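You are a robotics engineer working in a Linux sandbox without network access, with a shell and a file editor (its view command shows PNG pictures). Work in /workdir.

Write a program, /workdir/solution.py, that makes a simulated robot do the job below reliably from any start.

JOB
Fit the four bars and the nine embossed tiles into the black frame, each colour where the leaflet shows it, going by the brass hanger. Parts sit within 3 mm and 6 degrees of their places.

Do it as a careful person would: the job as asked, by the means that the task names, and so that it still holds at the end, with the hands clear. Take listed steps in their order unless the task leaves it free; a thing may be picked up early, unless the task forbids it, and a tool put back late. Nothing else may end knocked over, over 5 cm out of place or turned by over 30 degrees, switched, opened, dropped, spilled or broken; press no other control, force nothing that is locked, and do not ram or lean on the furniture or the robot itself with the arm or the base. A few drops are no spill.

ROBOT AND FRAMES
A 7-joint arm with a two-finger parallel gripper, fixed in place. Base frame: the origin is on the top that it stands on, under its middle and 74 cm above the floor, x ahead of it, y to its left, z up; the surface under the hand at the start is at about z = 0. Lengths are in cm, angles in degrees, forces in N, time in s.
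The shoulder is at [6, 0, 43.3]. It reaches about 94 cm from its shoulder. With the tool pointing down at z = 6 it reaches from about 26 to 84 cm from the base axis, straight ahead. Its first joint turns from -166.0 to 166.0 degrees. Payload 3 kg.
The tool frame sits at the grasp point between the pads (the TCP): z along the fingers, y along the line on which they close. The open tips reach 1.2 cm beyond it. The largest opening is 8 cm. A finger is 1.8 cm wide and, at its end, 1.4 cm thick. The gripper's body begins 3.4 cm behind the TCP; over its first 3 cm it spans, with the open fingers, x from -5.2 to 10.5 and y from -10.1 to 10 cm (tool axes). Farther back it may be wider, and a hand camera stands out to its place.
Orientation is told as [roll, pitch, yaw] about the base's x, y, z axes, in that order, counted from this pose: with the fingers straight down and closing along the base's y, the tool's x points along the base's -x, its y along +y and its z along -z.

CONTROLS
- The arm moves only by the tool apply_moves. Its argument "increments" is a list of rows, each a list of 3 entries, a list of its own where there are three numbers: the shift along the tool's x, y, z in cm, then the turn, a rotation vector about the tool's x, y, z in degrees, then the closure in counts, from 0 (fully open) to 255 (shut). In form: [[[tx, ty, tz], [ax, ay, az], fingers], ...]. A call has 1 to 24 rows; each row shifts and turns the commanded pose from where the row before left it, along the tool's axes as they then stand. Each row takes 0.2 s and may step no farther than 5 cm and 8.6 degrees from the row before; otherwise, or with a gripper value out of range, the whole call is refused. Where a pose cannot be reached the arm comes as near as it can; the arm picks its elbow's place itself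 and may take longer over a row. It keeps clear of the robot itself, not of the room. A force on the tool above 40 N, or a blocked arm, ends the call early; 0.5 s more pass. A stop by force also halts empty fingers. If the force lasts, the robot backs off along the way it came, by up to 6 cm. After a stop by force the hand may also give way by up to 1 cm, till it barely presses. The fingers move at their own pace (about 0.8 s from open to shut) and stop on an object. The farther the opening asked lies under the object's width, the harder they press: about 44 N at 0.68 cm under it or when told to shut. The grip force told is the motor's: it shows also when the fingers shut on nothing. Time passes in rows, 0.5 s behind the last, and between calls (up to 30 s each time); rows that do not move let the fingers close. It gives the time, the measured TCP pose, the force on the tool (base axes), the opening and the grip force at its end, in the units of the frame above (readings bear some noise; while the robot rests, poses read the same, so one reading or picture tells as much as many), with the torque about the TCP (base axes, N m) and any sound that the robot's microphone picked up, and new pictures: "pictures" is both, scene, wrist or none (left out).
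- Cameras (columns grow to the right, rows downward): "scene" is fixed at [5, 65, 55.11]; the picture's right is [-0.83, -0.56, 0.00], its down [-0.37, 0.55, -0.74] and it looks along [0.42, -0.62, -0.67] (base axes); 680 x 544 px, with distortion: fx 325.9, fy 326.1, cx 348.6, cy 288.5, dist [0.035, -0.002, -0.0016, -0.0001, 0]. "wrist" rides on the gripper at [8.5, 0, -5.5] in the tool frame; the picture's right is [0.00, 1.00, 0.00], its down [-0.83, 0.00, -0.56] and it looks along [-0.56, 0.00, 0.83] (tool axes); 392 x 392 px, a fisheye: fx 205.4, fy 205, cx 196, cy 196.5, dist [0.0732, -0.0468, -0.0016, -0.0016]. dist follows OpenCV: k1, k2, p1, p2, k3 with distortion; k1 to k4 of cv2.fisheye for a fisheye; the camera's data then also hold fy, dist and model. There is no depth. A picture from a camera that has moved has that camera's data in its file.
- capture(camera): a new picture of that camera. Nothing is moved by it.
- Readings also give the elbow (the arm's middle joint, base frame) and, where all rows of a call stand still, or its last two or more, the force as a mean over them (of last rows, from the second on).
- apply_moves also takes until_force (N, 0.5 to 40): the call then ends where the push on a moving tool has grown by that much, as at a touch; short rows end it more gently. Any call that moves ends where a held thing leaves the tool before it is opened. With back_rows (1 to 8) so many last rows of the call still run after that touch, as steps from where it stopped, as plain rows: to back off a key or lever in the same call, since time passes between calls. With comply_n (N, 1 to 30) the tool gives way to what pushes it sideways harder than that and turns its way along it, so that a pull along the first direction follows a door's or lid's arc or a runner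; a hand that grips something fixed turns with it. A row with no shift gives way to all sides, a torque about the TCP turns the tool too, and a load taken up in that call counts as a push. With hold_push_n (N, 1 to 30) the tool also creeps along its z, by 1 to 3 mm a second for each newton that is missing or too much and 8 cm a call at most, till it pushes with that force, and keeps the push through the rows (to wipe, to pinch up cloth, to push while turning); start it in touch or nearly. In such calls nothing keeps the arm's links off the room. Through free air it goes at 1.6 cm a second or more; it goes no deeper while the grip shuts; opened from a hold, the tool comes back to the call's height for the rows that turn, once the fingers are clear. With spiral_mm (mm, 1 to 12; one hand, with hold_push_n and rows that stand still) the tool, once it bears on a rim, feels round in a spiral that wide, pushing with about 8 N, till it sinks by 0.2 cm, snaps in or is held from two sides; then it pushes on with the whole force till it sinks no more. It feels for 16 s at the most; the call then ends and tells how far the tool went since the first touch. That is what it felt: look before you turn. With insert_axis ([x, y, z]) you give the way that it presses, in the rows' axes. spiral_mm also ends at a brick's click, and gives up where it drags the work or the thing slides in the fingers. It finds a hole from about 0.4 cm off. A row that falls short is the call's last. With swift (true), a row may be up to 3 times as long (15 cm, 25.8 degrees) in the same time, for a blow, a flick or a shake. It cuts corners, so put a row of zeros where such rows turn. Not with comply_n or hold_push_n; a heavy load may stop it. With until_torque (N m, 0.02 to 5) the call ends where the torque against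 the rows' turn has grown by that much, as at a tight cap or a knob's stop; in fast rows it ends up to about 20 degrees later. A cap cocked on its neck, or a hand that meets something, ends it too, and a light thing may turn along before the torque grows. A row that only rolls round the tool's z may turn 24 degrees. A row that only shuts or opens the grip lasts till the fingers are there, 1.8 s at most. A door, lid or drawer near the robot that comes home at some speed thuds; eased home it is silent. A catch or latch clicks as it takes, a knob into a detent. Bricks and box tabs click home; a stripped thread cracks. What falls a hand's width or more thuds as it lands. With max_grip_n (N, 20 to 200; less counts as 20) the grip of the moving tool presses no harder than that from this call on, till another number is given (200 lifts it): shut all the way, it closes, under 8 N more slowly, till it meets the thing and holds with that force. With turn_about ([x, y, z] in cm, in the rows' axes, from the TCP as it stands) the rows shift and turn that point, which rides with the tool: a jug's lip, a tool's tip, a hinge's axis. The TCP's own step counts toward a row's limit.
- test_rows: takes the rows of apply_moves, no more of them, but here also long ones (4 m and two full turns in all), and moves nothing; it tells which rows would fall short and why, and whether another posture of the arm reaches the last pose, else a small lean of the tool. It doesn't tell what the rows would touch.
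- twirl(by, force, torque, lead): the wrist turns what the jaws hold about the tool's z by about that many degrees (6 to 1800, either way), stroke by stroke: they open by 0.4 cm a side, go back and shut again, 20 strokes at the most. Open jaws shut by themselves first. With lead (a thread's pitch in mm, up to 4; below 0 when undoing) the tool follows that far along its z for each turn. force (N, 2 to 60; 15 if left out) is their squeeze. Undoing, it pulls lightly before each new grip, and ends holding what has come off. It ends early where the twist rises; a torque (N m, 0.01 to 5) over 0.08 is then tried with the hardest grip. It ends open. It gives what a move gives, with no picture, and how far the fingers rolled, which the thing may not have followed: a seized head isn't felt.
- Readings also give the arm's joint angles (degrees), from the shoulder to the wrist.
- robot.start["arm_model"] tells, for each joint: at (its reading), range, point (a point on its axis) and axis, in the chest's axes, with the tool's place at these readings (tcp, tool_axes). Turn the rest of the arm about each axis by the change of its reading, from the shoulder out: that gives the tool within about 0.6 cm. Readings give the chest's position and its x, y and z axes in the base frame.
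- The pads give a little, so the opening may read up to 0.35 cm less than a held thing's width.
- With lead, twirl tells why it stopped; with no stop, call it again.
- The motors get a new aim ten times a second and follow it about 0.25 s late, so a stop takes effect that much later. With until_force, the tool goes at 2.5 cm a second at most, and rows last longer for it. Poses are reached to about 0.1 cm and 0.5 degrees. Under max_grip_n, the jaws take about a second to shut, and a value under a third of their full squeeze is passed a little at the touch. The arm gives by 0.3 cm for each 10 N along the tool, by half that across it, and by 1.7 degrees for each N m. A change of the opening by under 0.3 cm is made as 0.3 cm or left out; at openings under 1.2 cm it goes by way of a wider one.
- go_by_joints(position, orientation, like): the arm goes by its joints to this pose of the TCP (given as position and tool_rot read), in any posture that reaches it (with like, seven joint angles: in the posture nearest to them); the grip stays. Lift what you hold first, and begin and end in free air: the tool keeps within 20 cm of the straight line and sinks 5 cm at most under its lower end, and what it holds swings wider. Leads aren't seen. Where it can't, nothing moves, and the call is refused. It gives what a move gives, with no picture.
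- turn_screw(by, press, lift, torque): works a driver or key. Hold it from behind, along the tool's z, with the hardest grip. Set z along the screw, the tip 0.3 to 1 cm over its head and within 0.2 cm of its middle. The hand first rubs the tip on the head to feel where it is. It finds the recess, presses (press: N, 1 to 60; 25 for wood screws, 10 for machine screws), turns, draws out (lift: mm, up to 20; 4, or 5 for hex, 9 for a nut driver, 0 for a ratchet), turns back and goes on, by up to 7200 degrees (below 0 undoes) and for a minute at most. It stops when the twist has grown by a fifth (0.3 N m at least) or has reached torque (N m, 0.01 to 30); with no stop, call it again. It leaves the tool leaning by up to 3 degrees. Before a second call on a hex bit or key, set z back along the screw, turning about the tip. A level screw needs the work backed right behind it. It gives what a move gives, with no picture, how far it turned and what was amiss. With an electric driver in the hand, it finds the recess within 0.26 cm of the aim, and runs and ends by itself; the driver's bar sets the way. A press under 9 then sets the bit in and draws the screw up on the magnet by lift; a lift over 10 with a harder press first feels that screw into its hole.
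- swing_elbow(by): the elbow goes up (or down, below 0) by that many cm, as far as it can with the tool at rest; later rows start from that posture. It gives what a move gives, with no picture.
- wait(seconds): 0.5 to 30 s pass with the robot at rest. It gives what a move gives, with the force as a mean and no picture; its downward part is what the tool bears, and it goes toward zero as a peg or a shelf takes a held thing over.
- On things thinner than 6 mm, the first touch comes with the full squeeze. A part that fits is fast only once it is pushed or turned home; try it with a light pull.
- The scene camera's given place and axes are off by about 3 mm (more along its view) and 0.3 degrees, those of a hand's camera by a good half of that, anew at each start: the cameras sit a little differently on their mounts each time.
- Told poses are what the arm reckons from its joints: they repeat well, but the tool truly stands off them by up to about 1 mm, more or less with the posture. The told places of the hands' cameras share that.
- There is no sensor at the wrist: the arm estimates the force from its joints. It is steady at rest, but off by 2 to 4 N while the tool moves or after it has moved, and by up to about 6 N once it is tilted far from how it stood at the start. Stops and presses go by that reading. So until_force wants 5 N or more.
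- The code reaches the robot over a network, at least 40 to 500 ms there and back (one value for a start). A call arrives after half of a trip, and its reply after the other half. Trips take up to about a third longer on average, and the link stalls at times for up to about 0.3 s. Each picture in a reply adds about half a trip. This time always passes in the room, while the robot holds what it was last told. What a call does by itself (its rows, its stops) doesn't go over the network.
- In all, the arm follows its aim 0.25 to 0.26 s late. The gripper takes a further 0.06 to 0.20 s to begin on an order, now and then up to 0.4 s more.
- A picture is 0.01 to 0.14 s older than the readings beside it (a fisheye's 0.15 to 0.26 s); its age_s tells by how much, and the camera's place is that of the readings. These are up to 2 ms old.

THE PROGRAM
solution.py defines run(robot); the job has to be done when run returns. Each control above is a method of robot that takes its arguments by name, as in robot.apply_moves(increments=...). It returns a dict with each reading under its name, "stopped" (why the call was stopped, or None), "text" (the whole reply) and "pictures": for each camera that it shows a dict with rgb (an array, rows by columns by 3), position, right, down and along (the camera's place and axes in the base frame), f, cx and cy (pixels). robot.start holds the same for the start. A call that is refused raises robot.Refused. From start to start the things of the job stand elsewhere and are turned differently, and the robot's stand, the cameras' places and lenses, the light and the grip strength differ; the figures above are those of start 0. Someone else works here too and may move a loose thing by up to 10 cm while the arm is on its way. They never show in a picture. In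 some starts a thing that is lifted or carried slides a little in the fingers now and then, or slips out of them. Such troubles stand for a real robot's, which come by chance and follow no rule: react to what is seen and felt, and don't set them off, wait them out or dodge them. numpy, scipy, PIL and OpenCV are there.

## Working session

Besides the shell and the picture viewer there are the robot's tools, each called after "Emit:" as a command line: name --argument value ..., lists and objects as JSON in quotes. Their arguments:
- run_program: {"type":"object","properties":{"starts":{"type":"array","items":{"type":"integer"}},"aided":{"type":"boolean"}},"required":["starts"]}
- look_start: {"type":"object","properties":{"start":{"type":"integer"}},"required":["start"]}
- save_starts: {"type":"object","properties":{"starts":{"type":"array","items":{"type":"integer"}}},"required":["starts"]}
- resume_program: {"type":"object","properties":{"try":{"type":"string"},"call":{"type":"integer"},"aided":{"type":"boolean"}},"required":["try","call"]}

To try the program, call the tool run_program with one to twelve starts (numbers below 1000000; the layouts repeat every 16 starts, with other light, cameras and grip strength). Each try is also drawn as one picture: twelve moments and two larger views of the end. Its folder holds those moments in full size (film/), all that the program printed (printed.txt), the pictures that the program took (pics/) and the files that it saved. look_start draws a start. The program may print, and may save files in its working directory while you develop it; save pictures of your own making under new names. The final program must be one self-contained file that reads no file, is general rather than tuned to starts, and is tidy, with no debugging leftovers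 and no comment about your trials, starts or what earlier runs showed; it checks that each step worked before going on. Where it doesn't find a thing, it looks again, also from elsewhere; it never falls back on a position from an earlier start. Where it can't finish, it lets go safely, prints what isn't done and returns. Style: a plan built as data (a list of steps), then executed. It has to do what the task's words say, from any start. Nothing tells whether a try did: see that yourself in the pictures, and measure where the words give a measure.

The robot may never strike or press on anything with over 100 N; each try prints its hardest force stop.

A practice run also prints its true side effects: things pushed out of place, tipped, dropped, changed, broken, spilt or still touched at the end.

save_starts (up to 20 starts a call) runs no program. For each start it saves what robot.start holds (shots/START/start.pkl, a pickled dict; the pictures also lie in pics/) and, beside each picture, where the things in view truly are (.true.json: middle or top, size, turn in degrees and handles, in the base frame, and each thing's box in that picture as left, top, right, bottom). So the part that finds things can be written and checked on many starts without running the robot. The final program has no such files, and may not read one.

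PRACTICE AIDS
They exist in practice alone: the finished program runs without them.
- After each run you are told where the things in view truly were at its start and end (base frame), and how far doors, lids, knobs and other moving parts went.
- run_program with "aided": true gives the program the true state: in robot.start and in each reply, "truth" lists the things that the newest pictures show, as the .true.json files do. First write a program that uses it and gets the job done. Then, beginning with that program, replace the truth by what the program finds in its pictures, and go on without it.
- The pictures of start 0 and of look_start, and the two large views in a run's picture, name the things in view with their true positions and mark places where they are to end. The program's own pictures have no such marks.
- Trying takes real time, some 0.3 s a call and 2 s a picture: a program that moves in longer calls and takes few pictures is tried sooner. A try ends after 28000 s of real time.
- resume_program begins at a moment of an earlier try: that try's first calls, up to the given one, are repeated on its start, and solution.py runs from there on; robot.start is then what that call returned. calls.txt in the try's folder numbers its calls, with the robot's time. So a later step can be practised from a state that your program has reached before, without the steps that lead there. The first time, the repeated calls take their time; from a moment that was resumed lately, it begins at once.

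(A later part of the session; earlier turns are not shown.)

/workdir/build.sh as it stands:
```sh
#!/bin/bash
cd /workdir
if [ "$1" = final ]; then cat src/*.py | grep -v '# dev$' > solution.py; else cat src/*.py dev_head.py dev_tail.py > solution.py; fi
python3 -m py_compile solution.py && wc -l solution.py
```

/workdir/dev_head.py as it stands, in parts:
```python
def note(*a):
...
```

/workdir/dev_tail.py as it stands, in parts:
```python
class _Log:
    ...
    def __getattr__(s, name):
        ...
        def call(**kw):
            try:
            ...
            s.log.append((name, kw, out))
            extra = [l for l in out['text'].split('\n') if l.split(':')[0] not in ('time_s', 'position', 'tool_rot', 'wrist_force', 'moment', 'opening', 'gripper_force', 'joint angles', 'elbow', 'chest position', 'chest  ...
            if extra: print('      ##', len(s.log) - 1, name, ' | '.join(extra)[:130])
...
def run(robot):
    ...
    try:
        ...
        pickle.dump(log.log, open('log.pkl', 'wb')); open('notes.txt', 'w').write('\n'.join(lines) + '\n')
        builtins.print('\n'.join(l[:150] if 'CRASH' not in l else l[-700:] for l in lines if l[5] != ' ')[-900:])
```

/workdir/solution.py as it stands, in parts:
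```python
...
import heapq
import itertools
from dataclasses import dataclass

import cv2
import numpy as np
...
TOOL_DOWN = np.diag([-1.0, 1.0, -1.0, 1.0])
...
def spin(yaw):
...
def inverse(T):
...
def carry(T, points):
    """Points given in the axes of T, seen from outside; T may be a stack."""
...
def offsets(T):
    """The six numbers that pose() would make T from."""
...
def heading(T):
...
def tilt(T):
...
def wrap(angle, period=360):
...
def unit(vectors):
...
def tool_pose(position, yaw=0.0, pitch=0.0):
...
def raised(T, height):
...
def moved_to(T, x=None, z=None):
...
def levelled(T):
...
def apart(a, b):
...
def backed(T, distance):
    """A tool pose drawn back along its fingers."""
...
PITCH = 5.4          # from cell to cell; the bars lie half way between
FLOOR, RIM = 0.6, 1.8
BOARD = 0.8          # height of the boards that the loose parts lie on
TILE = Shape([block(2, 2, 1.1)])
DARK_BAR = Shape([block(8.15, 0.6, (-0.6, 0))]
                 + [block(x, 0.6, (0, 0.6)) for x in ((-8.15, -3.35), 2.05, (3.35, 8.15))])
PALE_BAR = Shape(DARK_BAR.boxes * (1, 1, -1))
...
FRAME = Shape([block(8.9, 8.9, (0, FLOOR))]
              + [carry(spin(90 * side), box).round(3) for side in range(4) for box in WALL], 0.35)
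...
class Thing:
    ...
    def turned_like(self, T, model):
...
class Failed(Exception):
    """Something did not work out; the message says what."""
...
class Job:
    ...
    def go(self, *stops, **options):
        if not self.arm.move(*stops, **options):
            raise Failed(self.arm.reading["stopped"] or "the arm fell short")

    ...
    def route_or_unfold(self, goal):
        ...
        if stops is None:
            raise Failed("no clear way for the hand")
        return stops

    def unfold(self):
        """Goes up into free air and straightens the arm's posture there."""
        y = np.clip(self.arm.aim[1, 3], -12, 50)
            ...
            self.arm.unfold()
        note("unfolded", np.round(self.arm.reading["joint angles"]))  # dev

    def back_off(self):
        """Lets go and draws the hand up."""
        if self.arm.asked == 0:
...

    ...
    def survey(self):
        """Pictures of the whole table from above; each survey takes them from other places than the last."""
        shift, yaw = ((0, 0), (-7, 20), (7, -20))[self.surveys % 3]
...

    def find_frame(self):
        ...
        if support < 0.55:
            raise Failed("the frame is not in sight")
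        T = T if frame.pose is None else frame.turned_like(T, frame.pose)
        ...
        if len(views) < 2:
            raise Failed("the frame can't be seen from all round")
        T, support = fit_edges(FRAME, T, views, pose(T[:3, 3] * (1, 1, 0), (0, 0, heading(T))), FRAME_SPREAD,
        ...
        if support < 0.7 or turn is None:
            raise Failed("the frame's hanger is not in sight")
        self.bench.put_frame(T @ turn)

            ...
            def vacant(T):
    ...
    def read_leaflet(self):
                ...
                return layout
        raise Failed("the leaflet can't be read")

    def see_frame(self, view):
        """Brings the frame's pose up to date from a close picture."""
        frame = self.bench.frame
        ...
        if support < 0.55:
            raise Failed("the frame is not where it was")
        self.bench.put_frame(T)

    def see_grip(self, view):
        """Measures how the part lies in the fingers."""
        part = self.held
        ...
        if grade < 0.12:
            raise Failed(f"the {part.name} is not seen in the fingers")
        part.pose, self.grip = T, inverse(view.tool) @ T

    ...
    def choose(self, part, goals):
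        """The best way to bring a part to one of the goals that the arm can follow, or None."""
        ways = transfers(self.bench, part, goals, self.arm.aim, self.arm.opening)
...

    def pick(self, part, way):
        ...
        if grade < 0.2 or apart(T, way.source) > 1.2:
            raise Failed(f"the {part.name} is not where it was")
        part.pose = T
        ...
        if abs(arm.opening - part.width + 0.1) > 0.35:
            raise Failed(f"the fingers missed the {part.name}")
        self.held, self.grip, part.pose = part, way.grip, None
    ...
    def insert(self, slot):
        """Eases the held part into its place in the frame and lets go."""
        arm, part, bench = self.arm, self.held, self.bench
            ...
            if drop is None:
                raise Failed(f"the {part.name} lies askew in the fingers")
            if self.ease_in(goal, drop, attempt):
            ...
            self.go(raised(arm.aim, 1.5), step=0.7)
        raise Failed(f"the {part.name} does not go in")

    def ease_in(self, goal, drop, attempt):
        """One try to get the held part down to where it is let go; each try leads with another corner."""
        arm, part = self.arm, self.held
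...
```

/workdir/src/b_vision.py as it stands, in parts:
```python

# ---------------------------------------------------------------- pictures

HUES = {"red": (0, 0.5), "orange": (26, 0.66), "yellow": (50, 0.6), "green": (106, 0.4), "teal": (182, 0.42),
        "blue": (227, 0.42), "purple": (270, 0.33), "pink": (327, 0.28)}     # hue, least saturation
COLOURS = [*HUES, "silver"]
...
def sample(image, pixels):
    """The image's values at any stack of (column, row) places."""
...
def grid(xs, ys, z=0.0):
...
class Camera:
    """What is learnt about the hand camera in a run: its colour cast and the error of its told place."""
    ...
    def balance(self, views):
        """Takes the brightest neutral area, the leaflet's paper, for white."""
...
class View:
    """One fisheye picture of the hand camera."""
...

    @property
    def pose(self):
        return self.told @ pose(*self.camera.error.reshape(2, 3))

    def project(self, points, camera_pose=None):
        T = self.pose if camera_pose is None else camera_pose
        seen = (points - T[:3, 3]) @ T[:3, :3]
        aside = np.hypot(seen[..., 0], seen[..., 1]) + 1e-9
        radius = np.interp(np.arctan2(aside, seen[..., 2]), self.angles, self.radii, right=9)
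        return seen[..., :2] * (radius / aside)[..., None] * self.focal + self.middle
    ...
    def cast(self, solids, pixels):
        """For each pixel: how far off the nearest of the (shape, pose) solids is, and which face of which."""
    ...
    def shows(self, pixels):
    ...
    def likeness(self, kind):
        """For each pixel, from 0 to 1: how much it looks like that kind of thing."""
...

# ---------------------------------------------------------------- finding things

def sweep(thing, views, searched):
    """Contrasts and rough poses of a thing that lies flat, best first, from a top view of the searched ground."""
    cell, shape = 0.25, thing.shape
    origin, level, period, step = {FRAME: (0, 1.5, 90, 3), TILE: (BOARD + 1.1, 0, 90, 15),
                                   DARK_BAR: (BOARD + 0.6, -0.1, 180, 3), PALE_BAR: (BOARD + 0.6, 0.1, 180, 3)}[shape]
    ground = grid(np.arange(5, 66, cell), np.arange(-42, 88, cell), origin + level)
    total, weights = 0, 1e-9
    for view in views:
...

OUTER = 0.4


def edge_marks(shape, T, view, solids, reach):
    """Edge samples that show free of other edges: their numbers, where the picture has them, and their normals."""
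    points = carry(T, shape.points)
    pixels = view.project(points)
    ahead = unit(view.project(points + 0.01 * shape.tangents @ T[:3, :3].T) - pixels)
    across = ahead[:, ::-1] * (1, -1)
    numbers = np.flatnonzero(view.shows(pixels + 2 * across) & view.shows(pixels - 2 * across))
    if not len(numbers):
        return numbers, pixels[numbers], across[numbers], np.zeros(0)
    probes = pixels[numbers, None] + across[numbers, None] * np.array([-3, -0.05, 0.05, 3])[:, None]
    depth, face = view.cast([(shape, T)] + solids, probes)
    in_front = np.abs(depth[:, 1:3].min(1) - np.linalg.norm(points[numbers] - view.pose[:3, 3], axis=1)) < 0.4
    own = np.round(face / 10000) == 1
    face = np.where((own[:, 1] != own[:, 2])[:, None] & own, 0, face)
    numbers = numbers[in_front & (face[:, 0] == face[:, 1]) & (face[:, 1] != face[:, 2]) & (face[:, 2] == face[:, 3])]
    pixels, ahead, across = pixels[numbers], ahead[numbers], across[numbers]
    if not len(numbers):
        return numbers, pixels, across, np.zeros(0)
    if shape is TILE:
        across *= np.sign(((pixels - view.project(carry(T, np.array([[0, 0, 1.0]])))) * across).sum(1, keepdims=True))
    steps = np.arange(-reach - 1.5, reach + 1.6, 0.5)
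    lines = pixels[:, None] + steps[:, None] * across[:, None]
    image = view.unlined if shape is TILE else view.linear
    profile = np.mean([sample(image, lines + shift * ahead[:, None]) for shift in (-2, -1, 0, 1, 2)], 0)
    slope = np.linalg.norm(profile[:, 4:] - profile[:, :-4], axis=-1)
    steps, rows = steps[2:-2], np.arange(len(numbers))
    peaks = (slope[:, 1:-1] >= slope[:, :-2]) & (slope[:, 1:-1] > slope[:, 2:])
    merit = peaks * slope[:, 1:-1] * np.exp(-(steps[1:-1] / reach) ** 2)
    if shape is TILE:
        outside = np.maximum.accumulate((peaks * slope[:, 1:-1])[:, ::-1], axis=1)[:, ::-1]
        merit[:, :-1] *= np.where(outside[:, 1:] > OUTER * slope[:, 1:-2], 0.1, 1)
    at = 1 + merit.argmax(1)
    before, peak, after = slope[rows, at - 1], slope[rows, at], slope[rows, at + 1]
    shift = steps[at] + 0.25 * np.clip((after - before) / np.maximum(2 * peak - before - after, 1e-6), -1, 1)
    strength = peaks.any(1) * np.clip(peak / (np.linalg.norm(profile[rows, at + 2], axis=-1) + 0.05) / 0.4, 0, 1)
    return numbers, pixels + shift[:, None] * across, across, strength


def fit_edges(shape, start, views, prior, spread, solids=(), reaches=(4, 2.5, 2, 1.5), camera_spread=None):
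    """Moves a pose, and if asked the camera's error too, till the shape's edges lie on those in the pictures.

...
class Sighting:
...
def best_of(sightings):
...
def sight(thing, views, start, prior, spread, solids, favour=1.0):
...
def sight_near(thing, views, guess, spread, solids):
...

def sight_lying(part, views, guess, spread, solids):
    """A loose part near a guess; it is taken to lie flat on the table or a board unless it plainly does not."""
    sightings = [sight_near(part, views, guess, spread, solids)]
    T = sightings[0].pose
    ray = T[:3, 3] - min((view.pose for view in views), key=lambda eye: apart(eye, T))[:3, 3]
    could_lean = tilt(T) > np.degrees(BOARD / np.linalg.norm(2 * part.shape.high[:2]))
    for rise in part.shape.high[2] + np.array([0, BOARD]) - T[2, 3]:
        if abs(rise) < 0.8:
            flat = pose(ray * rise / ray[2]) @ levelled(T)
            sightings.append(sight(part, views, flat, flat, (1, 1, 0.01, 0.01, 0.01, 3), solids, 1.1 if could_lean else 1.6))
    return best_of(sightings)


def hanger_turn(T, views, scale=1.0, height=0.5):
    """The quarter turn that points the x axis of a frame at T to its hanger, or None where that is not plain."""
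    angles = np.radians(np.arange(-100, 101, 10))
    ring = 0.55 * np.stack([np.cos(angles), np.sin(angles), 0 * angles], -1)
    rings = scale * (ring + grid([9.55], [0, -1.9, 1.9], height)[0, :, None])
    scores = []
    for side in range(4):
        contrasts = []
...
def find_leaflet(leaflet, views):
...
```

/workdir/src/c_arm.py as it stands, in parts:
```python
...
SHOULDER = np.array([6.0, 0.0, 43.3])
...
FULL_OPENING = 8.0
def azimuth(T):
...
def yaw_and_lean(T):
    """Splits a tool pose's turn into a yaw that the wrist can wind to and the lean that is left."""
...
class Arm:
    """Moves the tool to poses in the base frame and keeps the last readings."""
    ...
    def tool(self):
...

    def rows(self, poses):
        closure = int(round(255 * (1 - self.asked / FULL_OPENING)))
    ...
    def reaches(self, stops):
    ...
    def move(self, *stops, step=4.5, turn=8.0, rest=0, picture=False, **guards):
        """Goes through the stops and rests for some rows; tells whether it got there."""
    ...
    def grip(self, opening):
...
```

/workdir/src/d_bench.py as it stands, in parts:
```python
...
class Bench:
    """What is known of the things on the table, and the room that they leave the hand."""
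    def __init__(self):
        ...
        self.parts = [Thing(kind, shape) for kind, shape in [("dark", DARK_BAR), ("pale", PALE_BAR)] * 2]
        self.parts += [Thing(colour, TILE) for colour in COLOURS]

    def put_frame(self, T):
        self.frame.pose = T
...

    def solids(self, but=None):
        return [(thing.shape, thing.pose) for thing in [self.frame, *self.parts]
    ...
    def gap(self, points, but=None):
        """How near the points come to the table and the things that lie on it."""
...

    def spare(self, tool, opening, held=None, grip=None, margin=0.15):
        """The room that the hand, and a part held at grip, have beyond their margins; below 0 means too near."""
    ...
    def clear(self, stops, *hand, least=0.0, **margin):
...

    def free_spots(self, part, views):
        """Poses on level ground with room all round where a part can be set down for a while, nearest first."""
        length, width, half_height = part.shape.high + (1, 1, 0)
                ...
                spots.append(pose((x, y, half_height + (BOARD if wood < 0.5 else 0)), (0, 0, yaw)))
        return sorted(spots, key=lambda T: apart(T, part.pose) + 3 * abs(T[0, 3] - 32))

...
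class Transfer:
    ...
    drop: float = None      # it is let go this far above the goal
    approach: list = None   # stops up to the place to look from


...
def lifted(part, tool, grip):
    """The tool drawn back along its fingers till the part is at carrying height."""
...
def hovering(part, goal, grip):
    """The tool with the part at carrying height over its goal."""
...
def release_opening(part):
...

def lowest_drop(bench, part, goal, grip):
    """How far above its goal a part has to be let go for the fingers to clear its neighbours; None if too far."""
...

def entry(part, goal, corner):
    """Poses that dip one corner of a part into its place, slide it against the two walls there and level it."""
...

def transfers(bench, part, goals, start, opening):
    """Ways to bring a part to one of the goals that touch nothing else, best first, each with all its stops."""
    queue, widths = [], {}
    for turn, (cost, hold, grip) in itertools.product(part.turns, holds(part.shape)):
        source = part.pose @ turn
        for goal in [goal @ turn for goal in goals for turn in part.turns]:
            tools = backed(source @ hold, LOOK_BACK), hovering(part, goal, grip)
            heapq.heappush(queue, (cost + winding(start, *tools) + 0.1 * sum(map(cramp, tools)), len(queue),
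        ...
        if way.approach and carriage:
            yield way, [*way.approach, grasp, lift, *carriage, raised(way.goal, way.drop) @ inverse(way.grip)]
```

```bash
cd /workdir; python3 - <<'EOF'
p='src/b_vision.py'; s=open(p).read()
old=s[s.index("OUTER = 0.4"):s.index("def fit_edges")]
new='''def edge_marks(shape, T, view, solids, reach):
    """Edge samples that show free of other edges: their numbers, places in the picture, normals and strengths."""
    points = carry(T, shape.points)
    pixels = view.project(points)
    across = unit(view.project(points + 0.01 * shape.tangents @ T[:3, :3].T) - pixels)[:, ::-1] * (1, -1)
    numbers = np.flatnonzero(view.shows(pixels + 2 * across) & view.shows(pixels - 2 * across))
    if len(numbers):
        probes = pixels[numbers, None] + across[numbers, None] * np.array([-3, -0.05, 0.05, 3])[:, None]
        depth, face = view.cast([(shape, T)] + solids, probes)
        in_front = np.abs(depth[:, 1:3].min(1) - np.linalg.norm(points[numbers] - view.pose[:3, 3], axis=1)) < 0.4
        own = np.round(face / 10000) == 1
        face = np.where((own[:, 1] != own[:, 2])[:, None] & own, 0, face)
        numbers = numbers[in_front & (face[:, 0] == face[:, 1]) & (face[:, 1] != face[:, 2]) & (face[:, 2] == face[:, 3])]
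    pixels, across = pixels[numbers], across[numbers]
    if not len(numbers):
        return numbers, pixels, across, np.zeros(0)
    if shape is TILE:       # its face is patterned: the outermost step is the edge
        across *= np.sign(((pixels - view.project(carry(T, np.array([[0, 0, 1.0]])))) * across).sum(1, keepdims=True))
    shift, strength = find_steps(view.unlined if shape is TILE else view.linear, pixels, across, reach, shape is TILE)
    return numbers, pixels + shift[:, None] * across, across, strength


def find_steps(image, pixels, across, reach, outermost):
    """How far across from each pixel the colour makes a step, and how plain the step is, from 0 to 1."""
    steps, rows = np.arange(-reach - 1.5, reach + 1.6, 0.5), np.arange(len(pixels))
    lines, ahead = pixels[:, None] + steps[:, None] * across[:, None], across[:, None, ::-1] * (-1, 1)
    profile = np.mean([sample(image, lines + shift * ahead) for shift in (-2, -1, 0, 1, 2)], 0)
    slope = np.linalg.norm(profile[:, 4:] - profile[:, :-4], axis=-1)
    peaks = slope[:, 1:-1] * (slope[:, 1:-1] >= slope[:, :-2]) * (slope[:, 1:-1] > slope[:, 2:])
    merit = peaks * np.exp(-(steps[3:-3] / reach) ** 2)
    if outermost:
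        farther = np.maximum.accumulate(peaks[:, :0:-1], axis=1)[:, ::-1]
        merit[:, :-1] *= np.where(farther > 0.3 * peaks[:, :-1], 0.1, 1)
    at = 1 + merit.argmax(1)
    before, peak, after = slope[rows, at - 1], slope[rows, at], slope[rows, at + 1]
    shift = steps[at + 2] + 0.25 * np.clip((after - before) / np.maximum(2 * peak - before - after, 1e-6), -1, 1)
    return shift, peaks.any(1) * np.clip(peak / (np.linalg.norm(profile[rows, at + 2], axis=-1) + 0.05) / 0.4, 0, 1)


'''
s=s.replace(old,new)
old=s[s.index("def sight_lying"):s.index("def hanger_turn")]
new='''def sight_lying(part, views, guess, spread, solids):
    """A loose part near a guess; it is taken to lie flat on the table or a board unless it plainly does not."""
    sightings = [sight_near(part, views, guess, spread, solids)]
    T = sightings[0].pose
    view = min(views, key=lambda view: apart(view.pose, T))
    ray = T[:3, 3] - view.pose[:3, 3]
    could_lean = tilt(T) > np.degrees(BOARD / np.linalg.norm(2 * part.shape.high[:2]))
    round_it = carry(levelled(T), part.shape.points + np.sign(part.shape.points) * 0.8) * (1, 1, 0)
    round_it = view.project(round_it)
    bare = view.shows(round_it) & np.isinf(view.cast([(part.shape, T)] + solids, round_it)[0])
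    wood = np.mean([0.6, *sample(view.likeness("wood"), round_it)[bare]])
    for ground, likely in ((0, wood > 0.5), (BOARD, wood < 0.8)):
        rise = ground + part.shape.high[2] - T[2, 3]
        if likely and abs(rise) < 0.9:
            flat = pose(ray * rise / ray[2]) @ levelled(T)
            sightings.append(sight(part, views, flat, flat, FLAT_SPREAD, solids, 1.1 if could_lean else 1.6))
    return best_of(sightings)


'''
s=s.replace(old,new)
s=s.replace('''# ---------------------------------------------------------------- finding things
''','''# ---------------------------------------------------------------- finding things

FLAT_SPREAD = (1, 1, 0.01, 0.01, 0.01, 3)      # how far a pose may be off: x, y, z, then the turns about them
FRAME_SPREAD = (1, 1, 0.03, 0.1, 0.1, 5)
LOOSE_SPREAD = {TILE: (0.5, 0.5, 0.4, 7, 7, 12), DARK_BAR: (1, 0.4, 0.3, 2, 3, 3), PALE_BAR: (1, 0.4, 0.3, 2, 3, 3)}
HELD_SPREAD = (0.5, 0.05, 0.3, 0.7, 5, 0.5)
SEATED_SPREAD = (0.15, 0.15, 0.3, 3, 3, 2)

''')
open(p,'w').write(s)

p='src/d_bench.py'; s=open(p).read()
old=s[s.index("def lowest_drop"):s.index("def entry")]
new='''def lowest_drop(bench, part, goal, grip, drops=(0.05, 0.3, 0.5, 0.7, 0.9), margin=0.15):
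    """How far above its goal a part has to be let go for the fingers to clear its neighbours; None if too far."""
    for drop in drops:
        stops = [raised(goal, drop + height) @ inverse(grip) for height in (6, 0)]
        if bench.clear(stops, release_opening(part), part, margin=margin):
            return drop
    return None


'''
s=s.replace(old,new)
s=s.replace('''        return sorted(spots, key=lambda T: apart(T, part.pose) + 3 * abs(T[0, 3] - 32))''','''        return sorted(spots, key=lambda T: apart(T, near) + 3 * abs(T[0, 3] - 32))''')
s=s.replace("def free_spots(self, part, views):","def free_spots(self, part, near, views):")
open(p,'w').write(s)
EOF
cat > src/e_job.py <<'EOF'

# ---------------------------------------------------------------- skills

class Job:
    def __init__(self, robot):
        self.arm, self.camera, self.bench = Arm(robot), Camera(), Bench()
        self.held = self.grip = self.origin = None
        self.layout = None
        self.overview, self.surveys = [], 0
        self.shunned = []       # grasps that were tried in vain

    # ------------------------------------------------------------ getting about

    @property
    def hand(self):
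        return (self.held.width, self.held, self.grip) if self.held else (max(self.arm.opening, self.arm.asked),)

    def go(self, *stops, **options):
        if not self.arm.move(*stops, **options):
            raise Failed(self.arm.reading["stopped"] or "the arm fell short")

    def look(self, *stops):
        self.go(*stops, rest=3, picture=True)
        return View(self.camera, self.arm.reading["pictures"]["wrist"], self.arm.tool, self.arm.opening)

    def route(self, goal):
        """Stops that lead to the goal, clear of everything and within reach, or None."""
        routes = itertools.islice(self.bench.routes(self.arm.aim, goal, *self.hand), 4)
        return next((stops for stops in routes if self.arm.reaches(stops)), None)

    def sure_route(self, goal):
        stops = self.route(goal)
        if stops is None:
            self.unfold()
            stops = self.route(goal)
        if stops is None:
            raise Failed("no clear way for the hand")
        return stops

    def unfold(self):
        """Goes up into free air and straightens the arm's posture there."""
        y = np.clip(self.arm.aim[1, 3], -12, 50)
        x = SHOULDER[0] + np.sqrt(max(30 ** 2 - y ** 2, 24 ** 2))
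        for yaw in (yaw_and_lean(self.arm.aim)[0], 60, 0):
            stops = self.route(tool_pose((x, y, 18), yaw))
            if stops:
                self.go(*stops)
                break
        if self.arm.tool[2, 3] > 15:
            self.arm.unfold()
        note("unfolded", np.round(self.arm.reading["joint angles"]))  # dev

    def back_off(self):
        """Lets go and draws the hand up."""
        if self.arm.asked == 0 and self.arm.opening > 0.5:
            self.arm.grip(min(self.arm.opening + 0.8, FULL_OPENING))
        self.held = self.grip = None
        self.arm.move(backed(self.arm.aim, max(8 - self.arm.aim[2, 3], 0)), step=2)

    # ------------------------------------------------------------ looking

    def take_stock(self):
        """Looks over the whole table and finds the leaflet, the frame and the loose parts."""
        self.survey()
        leaflet = self.bench.leaflet
        if leaflet.pose is None:
            self.camera.balance(self.overview)
        found = find_leaflet(leaflet, self.overview)
        leaflet.pose = leaflet.pose if found is None else found
        if leaflet.pose is None:
            raise Failed("the leaflet is not in sight")
        self.find_frame()
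        self.find_parts()

    def survey(self):
        """Pictures of the whole table from above; each survey takes them from other places than the last."""
        shift, yaw = ((0, 0), (-6, 20), (6, -20))[self.surveys % 3]
        self.surveys += 1
        places = [tool_pose((x, y + shift, 25), yaw, 12) for x, y in ((35, -10), (35, 12), (32, 34), (28, 56))]
        if self.arm.aim[1, 3] > 23:
            places.reverse()
        self.arm.asked = FULL_OPENING
        if self.bench.leaflet.pose is None:
            self.go(raised(self.arm.aim, max(29 - self.arm.aim[2, 3], 1)))
            self.overview = [self.look(place) for place in places]
        else:
            self.overview = [self.look(*self.sure_route(place)) for place in places]

    def find_frame(self):
        """Finds the frame in the survey; where it is new there, studies it for its hanger and the camera's error."""
        bench, frame = self.bench, self.bench.frame
        guesses = [guess for _, guess in sweep(frame, self.overview, bench.open_ground)[:3]]
        if frame.pose is not None:
            guesses = [frame.pose] + [frame.turned_like(guess, frame.pose) for guess in guesses]
        fits = [fit_edges(FRAME, guess, self.overview, guess, FRAME_SPREAD, bench.fitted_at(guess), (5, 3, 2))
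                for guess in guesses]
        T, support = max(fits, key=lambda fit: fit[1], default=(None, 0))
        note("frame in survey", np.array([fit[1] for fit in fits]))  # dev
        if support < 0.5:
            raise Failed("the frame is not in sight")
        if bench.hanger_seen and apart(T, frame.pose) < 0.6 and abs(wrap(heading(T) - heading(frame.pose))) < 3:
            return
        bench.hanger_seen = False
        bench.put_frame(T)
        views = []
        for yaw in azimuth(T) + np.array([-70, 5, 80, 155]):
            stops = self.route(tool_pose((*T[:2, 3], 11), yaw) @ pose((-2.5, 0, 0)))
            if stops:
                views.append(self.look(*stops))
        if len(views) < 2:
            raise Failed("the frame can't be seen from all round")
        T, support = fit_edges(FRAME, T, views, moved_to(levelled(T), z=0), FRAME_SPREAD, bench.fitted_at(T),
                               (8, 5, 3, 2, 1.5), (0.2,) * 3 + (0.25,) * 3)
        turn = hanger_turn(T, views)
        note("frame", len(views), offsets(T), support, self.camera.error)  # dev
        if support < 0.65 or turn is None:
            raise Failed("the frame's hanger is not in sight")
        bench.hanger_seen = True
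        bench.put_frame(T @ turn)

    def find_parts(self):
        """Finds the loose parts in the survey, those of plain colours first."""
        bench = self.bench
        loose = sorted((part for part in bench.parts if part.slot is None), key=lambda part: part.kind not in HUES)
        for part in loose:
            part.pose = None
        rough = {}
        for part in loose:
            if part.kind not in rough:
                rough[part.kind] = sweep(part, self.overview, bench.open_ground)
            guesses = ((contrast, guess) for contrast, guess in rough[part.kind] if bench.vacant(part, guess))
            sightings = []
            for contrast, guess in itertools.islice(guesses, 4):
                seen = sight_lying(part, self.overview, guess, LOOSE_SPREAD[part.shape], bench.solids())
                if bench.vacant(part, seen.pose) and contrast * seen.grade > (0.1 if part.shape is TILE else 0.06):
                    sightings.append(Sighting(seen.pose, contrast * seen.grade))
            part.pose = best_of(sightings).pose
            note(part.name, part.pose is not None and offsets(part.pose), np.array([f.grade for f in sightings]))  # dev

    def read_leaflet(self):
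        T = self.bench.leaflet.pose
        for ahead, aside, pitch in ((-6, -15, -10), (-8, -12, 0), (-4, -18, -15)):
            stops = self.route(levelled(T) @ tool_pose((ahead, aside, 17.5), 0, pitch))
            self.layout = stops and read_leaflet(T, self.look(*stops))
            if self.layout:
                return
        raise Failed("the leaflet can't be read")

    def see_frame(self, view):
        """Brings the frame's pose up to date from a close picture."""
        frame = self.bench.frame
        flat = moved_to(levelled(frame.pose), z=0)
        T, support = fit_edges(FRAME, flat, [view], flat, FRAME_SPREAD, self.bench.solids(frame), (7, 5, 3, 2, 1.5))
        note("  frame", offsets(inverse(frame.pose) @ T), support)  # dev
        if support < 0.55:
            raise Failed("the frame is not where it was")
        self.bench.put_frame(T)

    def see_grip(self, view):
        """Measures how the part lies in the fingers."""
        part, solids = self.held, self.bench.solids(self.held)
        guess, spread = view.tool @ self.grip, np.array(HELD_SPREAD)
        sightings = [sight(part, [view], guess, guess, spread * (0.3, 1, 0.3, 1, 0.3, 1), solids, 1.1),
                     sight_near(part, [view], guess, spread, solids)]
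        slid = sight_near(part, [view], guess, spread * (2.5, 1, 2, 1, 3, 1), solids)
        seen = best_of(sightings + [Sighting(slid.pose, 0.85 * slid.grade)])
        note("  grip", offsets(inverse(guess) @ seen.pose), np.array([s.grade for s in sightings + [slid]]))  # dev
        if seen.grade < 0.12:
            raise Failed(f"the {part.name} is not seen in the fingers")
        part.pose, self.grip = seen.pose, inverse(view.tool) @ seen.pose

    def looks_seated(self, part, view):
        place = self.bench.frame.pose @ part.slot
        T, support = fit_edges(part.shape, place, [view], place, SEATED_SPREAD, self.bench.solids(part), (4, 3, 2, 1.5))
        off = inverse(place) @ T
        note("  seat", part.name, offsets(off), support)  # dev
        return support > 0.6 and np.abs(off[:3, 3]).max() < 0.27 and np.ptp(carry(off, part.shape.corners[1::2])[:, 2]) < 0.3

    # ------------------------------------------------------------ handling

    def choose(self, part, goals):
        """The best way to bring a part to one of the goals that the arm can follow, or None."""
        ways = transfers(self.bench, part, goals, self.arm.aim, self.arm.opening, self.shunned)
        return next((way for way in itertools.islice(ways, 25) if self.arm.reaches(way.approach + way.stops)), None)

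    def pick(self, part, goals):
        """Takes a part in a way that suits one of the goals and gives that goal; None if there is no such way."""
        arm, bench = self.arm, self.bench
        for _ in range(4):
            way = self.choose(part, goals())
            if way is None:
                return None
            note(part.name, offsets(way.hold @ TOOL_DOWN), way.opening, way.drop, arm.reading["time_s"])  # dev
            self.shunned.append(way.source @ way.hold)
            arm.asked = way.opening
            view = self.look(*way.approach)
            self.shunned.pop()
            spread = 0.6 * np.array(LOOSE_SPREAD[part.shape])
            seen = sight_lying(part, [view], way.source, spread, bench.solids(part))
            note("  seen", offsets(inverse(way.source) @ seen.pose), tilt(seen.pose), seen.grade, np.round(arm.reading["joint angles"]))  # dev
            if seen.grade < 0.2 or apart(seen.pose, way.source) > 1.2:
                raise Failed(f"the {part.name} is not where it was")
            part.pose = self.origin = seen.pose
            grasp = seen.pose @ way.hold
            lift = lifted(part, grasp, way.grip)
            if bench.clear([arm.aim, backed(grasp, 3.5), grasp], way.opening, margin=0.05) and arm.reaches([grasp, lift]):
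                break
        else:
            return None
        self.shunned.append(grasp)
        self.go(backed(grasp, 3.5))
        self.go(grasp, step=0.5, until_force=8)
        arm.grip(0)
        if not arm.holds(part):
            raise Failed(f"the fingers missed the {part.name}")
        self.shunned.pop()
        self.held, self.grip, part.pose = part, way.grip, None
        self.go(lift, step=1.5)
        return way.goal

    def insert(self, slot):
        """Eases the held part into its place in the frame and lets go."""
        arm, part, bench = self.arm, self.held, self.bench
        aside = pose((2.2 if part.shape is DARK_BAR else 0, 0, 0))      # so that its end shows against the floor
        for attempt in range(4):
            view = self.look(*self.sure_route(hovering(part, bench.frame.pose @ slot @ aside, self.grip)))
            self.see_grip(view)
            self.see_frame(view)
            goal = bench.frame.pose @ slot
            drop = lowest_drop(bench, part, goal, self.grip, np.arange(0.05, 1, 0.1), 0.1)
            if drop is None:
                raise Failed(f"the {part.name} lies askew in the fingers")
            went_in = self.ease_in(goal, drop, attempt)
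            if not arm.holds(part):
                raise Failed(f"the {part.name} has left the fingers")
            if went_in:
                arm.grip(release_opening(part))
                self.held = self.grip = None
                part.slot, part.pose = slot, goal
                return
            self.go(raised(arm.aim, 1.5), step=0.7)
        raise Failed(f"the {part.name} does not go in")

    def ease_in(self, goal, drop, attempt):
        """One try to get the held part down to where it is let go; each try leads with another corner."""
        arm, part = self.arm, self.held
        push = np.array([1, 1]) * (-1 if part.shape is TILE else 1)      # bars and tiles nudge the frame opposite ways
        corners = sorted(itertools.product((1, -1), repeat=2), key=lambda corner: -push @ goal[:2, :2] @ corner)
        for corner in corners[attempt:] + corners[:attempt]:
            stops = [T @ inverse(self.grip) for T in entry(part, goal, corner)]
            stops = [moved_to(stops[0], z=arm.aim[2, 3] + 0.2), *stops]
            if self.bench.clear([arm.aim, *stops], part.width, part, margin=0.0) and arm.reaches(stops):
                break
        else:
            corner = None  # dev
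            stops = [raised(goal, RIM - FLOOR + height) @ inverse(self.grip) for height in (1, 0.3)]
        self.go(*stops[:2], step=1)
        if not all(arm.move(stop, step=0.15, turn=3, until_force=12) for stop in stops[2:]):
            note("  entry stopped", corner, np.array(arm.reading["wrist_force"]))  # dev
            return False
        bottom = moved_to(stops[-1], z=(raised(goal, drop) @ inverse(self.grip))[2, 3])
        for sways in ((), (0, -0.12, 0.12, -0.2, 0.2, 0)):
            arm.move(*[raised(arm.aim, -0.12) @ pose((sway, 0, 0)) for sway in sways], step=0.05)
            arm.move(bottom, step=0.15, until_force=5)
            left = arm.tool[2, 3] - bottom[2, 3]
            note("  in", corner, drop, left, np.array(arm.reading["wrist_force"]))  # dev
            if left < (0.15 if part.shape is TILE else 0.3):
                return True
            if not arm.holds(part):
                break
        return False

    def set_down(self, spots):
        """Puts the held part down on the first of the spots that the hand can get to."""
        arm, part = self.arm, self.held
        now = arm.aim @ self.grip
        for goal in [part.turned_like(spot, now) @ turn for turn in part.turns for spot in spots]:
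            stops = lowest_drop(self.bench, part, goal, self.grip, [0.05]) and self.route(hovering(part, goal, self.grip))
            if stops:
                self.go(*stops)
                break
        note("set down", offsets(arm.aim @ self.grip))  # dev
        arm.move(raised(arm.aim, -carry(arm.aim @ self.grip, part.shape.corners)[:, 2].min() - 0.3), step=0.3, until_force=5)
        part.pose = arm.tool @ self.grip
        self.back_off()

    def let_go(self):
        """Puts down what the fingers still hold, on free ground or where it came from, and draws the hand up."""
        part = self.held
        if part:
            self.arm.move(rest=3)
            if self.arm.holds(part):
                self.arm.move(lifted(part, self.arm.aim, self.grip), step=1.5)
            if self.arm.holds(part):
                self.set_down([*self.bench.free_spots(part, self.arm.aim, self.overview)[:12:3], self.origin])
        self.back_off()

    def feels_seated(self, part):
        """Presses a part down with the shut fingers and tells whether its top is then as high as it should be."""
        arm = self.arm
        for shift in (0,) if part.shape is TILE else (-PITCH, PITCH):
            top = self.bench.frame.pose @ part.slot @ pose((shift, 0, part.shape.high[2]))
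            tips = (top @ spin(yaw) @ pose(turn=(0, pitch, 0)) @ TOOL_DOWN for pitch in (0, 15, -15) for yaw in range(0, 360, 90))
            arm.asked = 0
            for tip in tips:
                stops = self.route(backed(tip, 4.5))
                if stops and arm.reaches([*stops, backed(tip, 1.2)]):
                    break
            else:
                raise Failed(f"the {part.name} can't be reached")
            self.go(*stops, rest=3)
            arm.move(backed(tip, 0.6), step=0.2, until_force=10)
            proud = (arm.tool @ pose((0, 0, 1.2)))[2, 3] - top[2, 3]
            note("  press", part.name, proud)  # dev
            self.back_off()
            if abs(proud) > 0.3:
                return False
        return True

    def confirm(self, part, views):
        """Makes sure, by sight or else by touch, that a fitted part sits home; if not, it counts as loose again."""
        if not any(self.looks_seated(part, view) for view in views) and not self.feels_seated(part):
            part.slot = None
            raise Failed(f"the {part.name} does not sit in its place")

    # ------------------------------------------------------------ the steps

    def fit(self, kind, slot):
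        """Fits a part of this kind at this pose in the frame's axes."""
        bench = self.bench
        if any(part.slot is not None and np.allclose(np.abs(inverse(slot) @ part.slot)[:3, 3], 0, atol=0.5) for part in bench.parts):
            return
        parts = [part for part in bench.parts if part.kind == kind and part.slot is None and part.pose is not None]
        if not parts:
            raise Failed("the part is not in sight")
        part = min(parts, key=lambda part: apart(part.pose, bench.frame.pose))
        if self.arm.twisted:
            self.unfold()
        goal = self.pick(part, lambda: [bench.frame.pose @ slot])
        if goal is None:
            self.unfold()
            goal = self.pick(part, lambda: [bench.frame.pose @ slot])
        if goal is None:
            note("staging")  # dev
            spot = self.pick(part, lambda: bench.free_spots(part, part.pose, self.overview)[:9:4])
            if spot is not None:
                self.set_down([spot])
                goal = self.pick(part, lambda: [bench.frame.pose @ slot])
        if goal is None:
            self.shunned.clear()
            raise Failed(f"there is no way to take the {part.name}")
        self.insert(inverse(bench.frame.pose) @ goal)
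        self.shunned.clear()
        view = self.look(backed(self.arm.aim, 5.5))
        self.see_frame(view)
        self.confirm(part, [view])

    def inspect(self):
        """Checks from two sides that every tile still sits in its place."""
        T, views = self.bench.frame.pose, []
        self.arm.asked = FULL_OPENING
        for yaw in azimuth(T) + np.array([0, 90]):
            views.append(self.look(*self.sure_route(tool_pose((*T[:2, 3], 12), yaw) @ pose((-2.5, 0, 0)))))
            self.see_frame(views[-1])
        for part in self.bench.parts:
            if part.shape is TILE and part.slot is not None:
                self.confirm(part, views)

    def recover(self):
        self.let_go()
        self.take_stock()

    def retire(self):
        """Leaves the hand empty and well clear of everything."""
        self.let_go()
        if self.arm.aim[2, 3] < 18:
            self.go(*self.sure_route(tool_pose((33, self.arm.aim[1, 3], 20), yaw_and_lean(self.arm.aim)[0])))
EOF
cat > src/f_plan.py <<'EOF'

# ---------------------------------------------------------------- the plan

@dataclass
class Step:
    name: str
    skill: Callable         # a method of Job; it raises Failed unless it has seen or felt that it worked
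    details: tuple = ()
    vital: bool = True      # the later steps can't be done without it


OPENING = [Step("look over the table", Job.take_stock), Step("read the leaflet", Job.read_leaflet)]
CLOSING = [Step("clear the hand", Job.retire)]


def building_plan(colours, pale_towards_hanger):
    """The leaflet's order: dark bars, pale bars, then the tiles row by row from the hanger's side.

    The places are in the frame's axes, whose x points to the hanger."""
    yaw = 0 if pale_towards_hanger else 90
    plan = [Step(f"fit the {which} {kind} bar", Job.fit, (kind, spin(turn) @ pose((0, side * PITCH / 2, FLOOR + 0.6))))
            for kind, turn in (("dark", yaw - 90), ("pale", yaw)) for which, side in (("first", 1), ("second", -1))]
    for row, column in itertools.product((1, 0, -1), (1, -1, 0)):
        colour, slot = colours[row, column], pose((PITCH * row, PITCH * column, FLOOR + 1.1))
        plan.append(Step(f"fit the {colour} tile", Job.fit, (colour, slot), vital=False))
    return plan
EOF
cat > src/g_run.py <<'EOF'


def attempt(job, step, tries=6):
    """Does a step; after a mishap the hand is freed and the table looked over before the next try."""
    for number in range(tries):
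        try:
            if number:
                job.recover()
            step.skill(job, *step.details)
            return True
        except Failed as trouble:
            print(f"Trouble at '{step.name}': {trouble}")
    return False


def execute(job, plan):
    """Does the steps in their order and gives those that are left undone."""
    undone = []
    for number, step in enumerate(plan):
        if not attempt(job, step):
            if step.vital:
                return undone + plan[number:]
            undone.append(step)
    return undone


def run(robot):
    job = Job(robot)
    undone = execute(job, OPENING)
    if not undone:
        plan = building_plan(*job.layout) + [Step("check the panel", Job.inspect, vital=False)]
        for _ in range(2):
            undone = execute(job, plan)
            if all(part.slot is not None for part in job.bench.parts):
                break
    undone += execute(job, CLOSING)
    missing = [part.name for part in job.bench.parts if part.slot is None]
    if missing or undone:
        print("Not done:", ", ".join([step.name for step in undone]) or "-", "| not in the frame:", ", ".join(missing) or "-")
    else:
        print("All four bars and nine tiles sit in the frame.")
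EOF
python3 - <<'EOF'
p='/workdir/src/a_geometry.py'; s=open(p).read()
s=s.replace("import itertools\nfrom dataclasses import dataclass\n","import itertools\nfrom collections.abc import Callable\nfrom dataclasses import dataclass\n")
open(p,'w').write(s)
p='/workdir/src/c_arm.py'; s=open(p).read()
s=s.replace('''    def rows(self, poses):''','''    @property
    def twisted(self):
        """Whether the elbow has swung far to one side, from where little is in reach."""
        return abs(self.reading["joint angles"][2]) > 75

    def holds(self, part):
        return abs(self.opening - part.width + 0.1) < 0.35

    def rows(self, poses):''')
open(p,'w').write(s)
p='/workdir/src/d_bench.py'; s=open(p).read()
s=s.replace('''        self.parts += [Thing(colour, TILE) for colour in COLOURS]
''','''        self.parts += [Thing(colour, TILE) for colour in COLOURS]
        self.hanger_seen = False
''')
s=s.replace('''    def solids(self, but=None):''','''    def fitted_at(self, T):
        """The fitted parts as they would lie with the frame at T."""
        return [(part.shape, T @ part.slot) for part in self.parts if part.slot is not None]

    def solids(self, but=None):''')
s=s.replace('''    def spare(self, tool''','''    def vacant(self, part, T):
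        """Whether the core of a part at T is mostly outside the things known so far."""
        core = carry(T, grid(np.linspace(-0.7, 0.7, 9) * part.shape.high[0], [0]).reshape(-1, 3))
        return np.mean([self.gap(point[None], part) > 0 for point in core]) > 0.6

    def spare(self, tool''')
s=s.replace('''    approach: list = None   # stops up to the place to look from
''','''    approach: list = None   # the stops up to the place to look from
    stops: list = None      # the stops from there to where it is let go
''')
s=s.replace('''def transfers(bench, part, goals, start, opening):
    """Ways to bring a part to one of the goals that touch nothing else, best first, each with all its stops."""''','''def transfers(bench, part, goals, start, opening, shunned):
    """Ways to bring a part to one of the goals that touch nothing else, best first."""''')
s=s.replace('''        source = part.pose @ turn
''','''        source = part.pose @ turn
        cost += 5 * sum(apart(source @ hold, T) < 1 and np.linalg.norm(offsets(inverse(T) @ source @ hold)[3:]) < 7 for T in shunned)
''')
s=s.replace('''            yield way, [*way.approach, grasp, lift, *carriage, raised(way.goal, way.drop) @ inverse(way.grip)]''','''            way.stops = [grasp, lift, *carriage, raised(way.goal, way.drop) @ inverse(way.grip)]
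            yield way''')
open(p,'w').write(s)
EOF
sed -i "s/if l\[5\] != ' ')/if l[5] != ' ' or 'press' in l or 'staging' in l or 'unfolded' in l)/" dev_tail.py; ./build.sh; export OMP_NUM_THREADS=1; (python3 t3.py 0 1 2 3 > o1.txt 2>&1 & python3 t3.py 4 5 9 13 > o2.txt 2>&1; wait); cat o1.txt o2.txt
```

```text
1349 solution.py
0 yellow [-0.01 -0.03 -0.21] -0.5 tilt 17 18.9 18.9 grade 0.45 0.45
0 silver [-0.01  0.13 -0.  ] 0.4 tilt 0 0.0 4.5 grade 0.7 0.55
1 red [ 0.12 -0.16  0.  ] -1.0 tilt 0 0.0 2.1 grade 1.16 0.71
1 orange [ 0.04 -0.17 -0.  ] 0.4 tilt 0 0.0 2.4 grade 0.59 0.38
1 silver [ 0.1  -0.07  0.  ] -0.3 tilt 0 0.0 5.3 grade 0.53 0.19
2 orange [ 0.15 -0.08 -0.07] -0.5 tilt 18 16.1 16.1 grade 0.67 0.67
2 teal [ 0.21 -0.01 -0.  ] 2.2 tilt 0 0.0 3.5 grade 0.59 0.44
2 pink [ 0.17  0.05 -0.  ] 0.9 tilt 0 0.0 2.6 grade 0.74 0.51
2 silver [ 0.11  0.04 -0.  ] 0.3 tilt 0 0.0 2.2 grade 0.69 0.4
3 green [ 0.03 -0.08 -0.11] 0.2 tilt 20 17.8 17.8 grade 0.68 0.68
3 silver [-0.    0.01 -0.  ] 0.6 tilt 0 0.0 5.5 grade 0.57 0.35
4 orange [-0.06 -0.18 -0.04] -0.9 tilt 12 12.6 12.6 grade 0.52 0.52
4 yellow [-0.2   0.02 -0.  ] -2.1 tilt 0 0.0 1.0 grade 0.59 0.41
4 purple [-0.19 -0.06 -0.  ] -0.7 tilt 0 0.0 0.6 grade 0.81 0.54
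4 pink [-0.49  0.09 -0.  ] -0.7 tilt 0 0.0 2.5 grade 0.52 0.35
4 silver [-0.12 -0.12  0.03] 0.6 tilt 18 15.9 15.9 grade 0.4 0.4
5 orange [-0.14  0.01  0.12] 1.4 tilt 17 13.6 13.6 grade 0.5 0.5
5 blue [-0.1   0.09 -0.  ] -1.9 tilt 16 15.6 15.6 grade 0.55 0.55
5 silver [-0.05 -0.   -0.  ] 0.1 tilt 0 0.0 3.8 grade 0.55 0.39
9 red [-0.07 -0.   -0.01] -0.3 tilt 16 15.7 15.7 grade 0.7 0.7
9 orange [-0.03 -0.02 -0.02] -0.2 tilt 18 17.9 17.9 grade 0.67 0.67
9 silver [-0.09  0.1  -0.  ] 0.7 tilt 0 0.0 3.1 grade 0.8 0.51
13 teal [-0.16  0.01 -0.  ] -3.4 tilt 0 0.0 7.5 grade 0.54 0.42
13 pink [-0.27  0.06  0.  ] -0.7 tilt 0 0.0 5.6 grade 0.74 0.5
13 silver [-0.02  0.05 -0.  ] -0.7 tilt 0 0.0 1.7 grade 0.67 0.44
```

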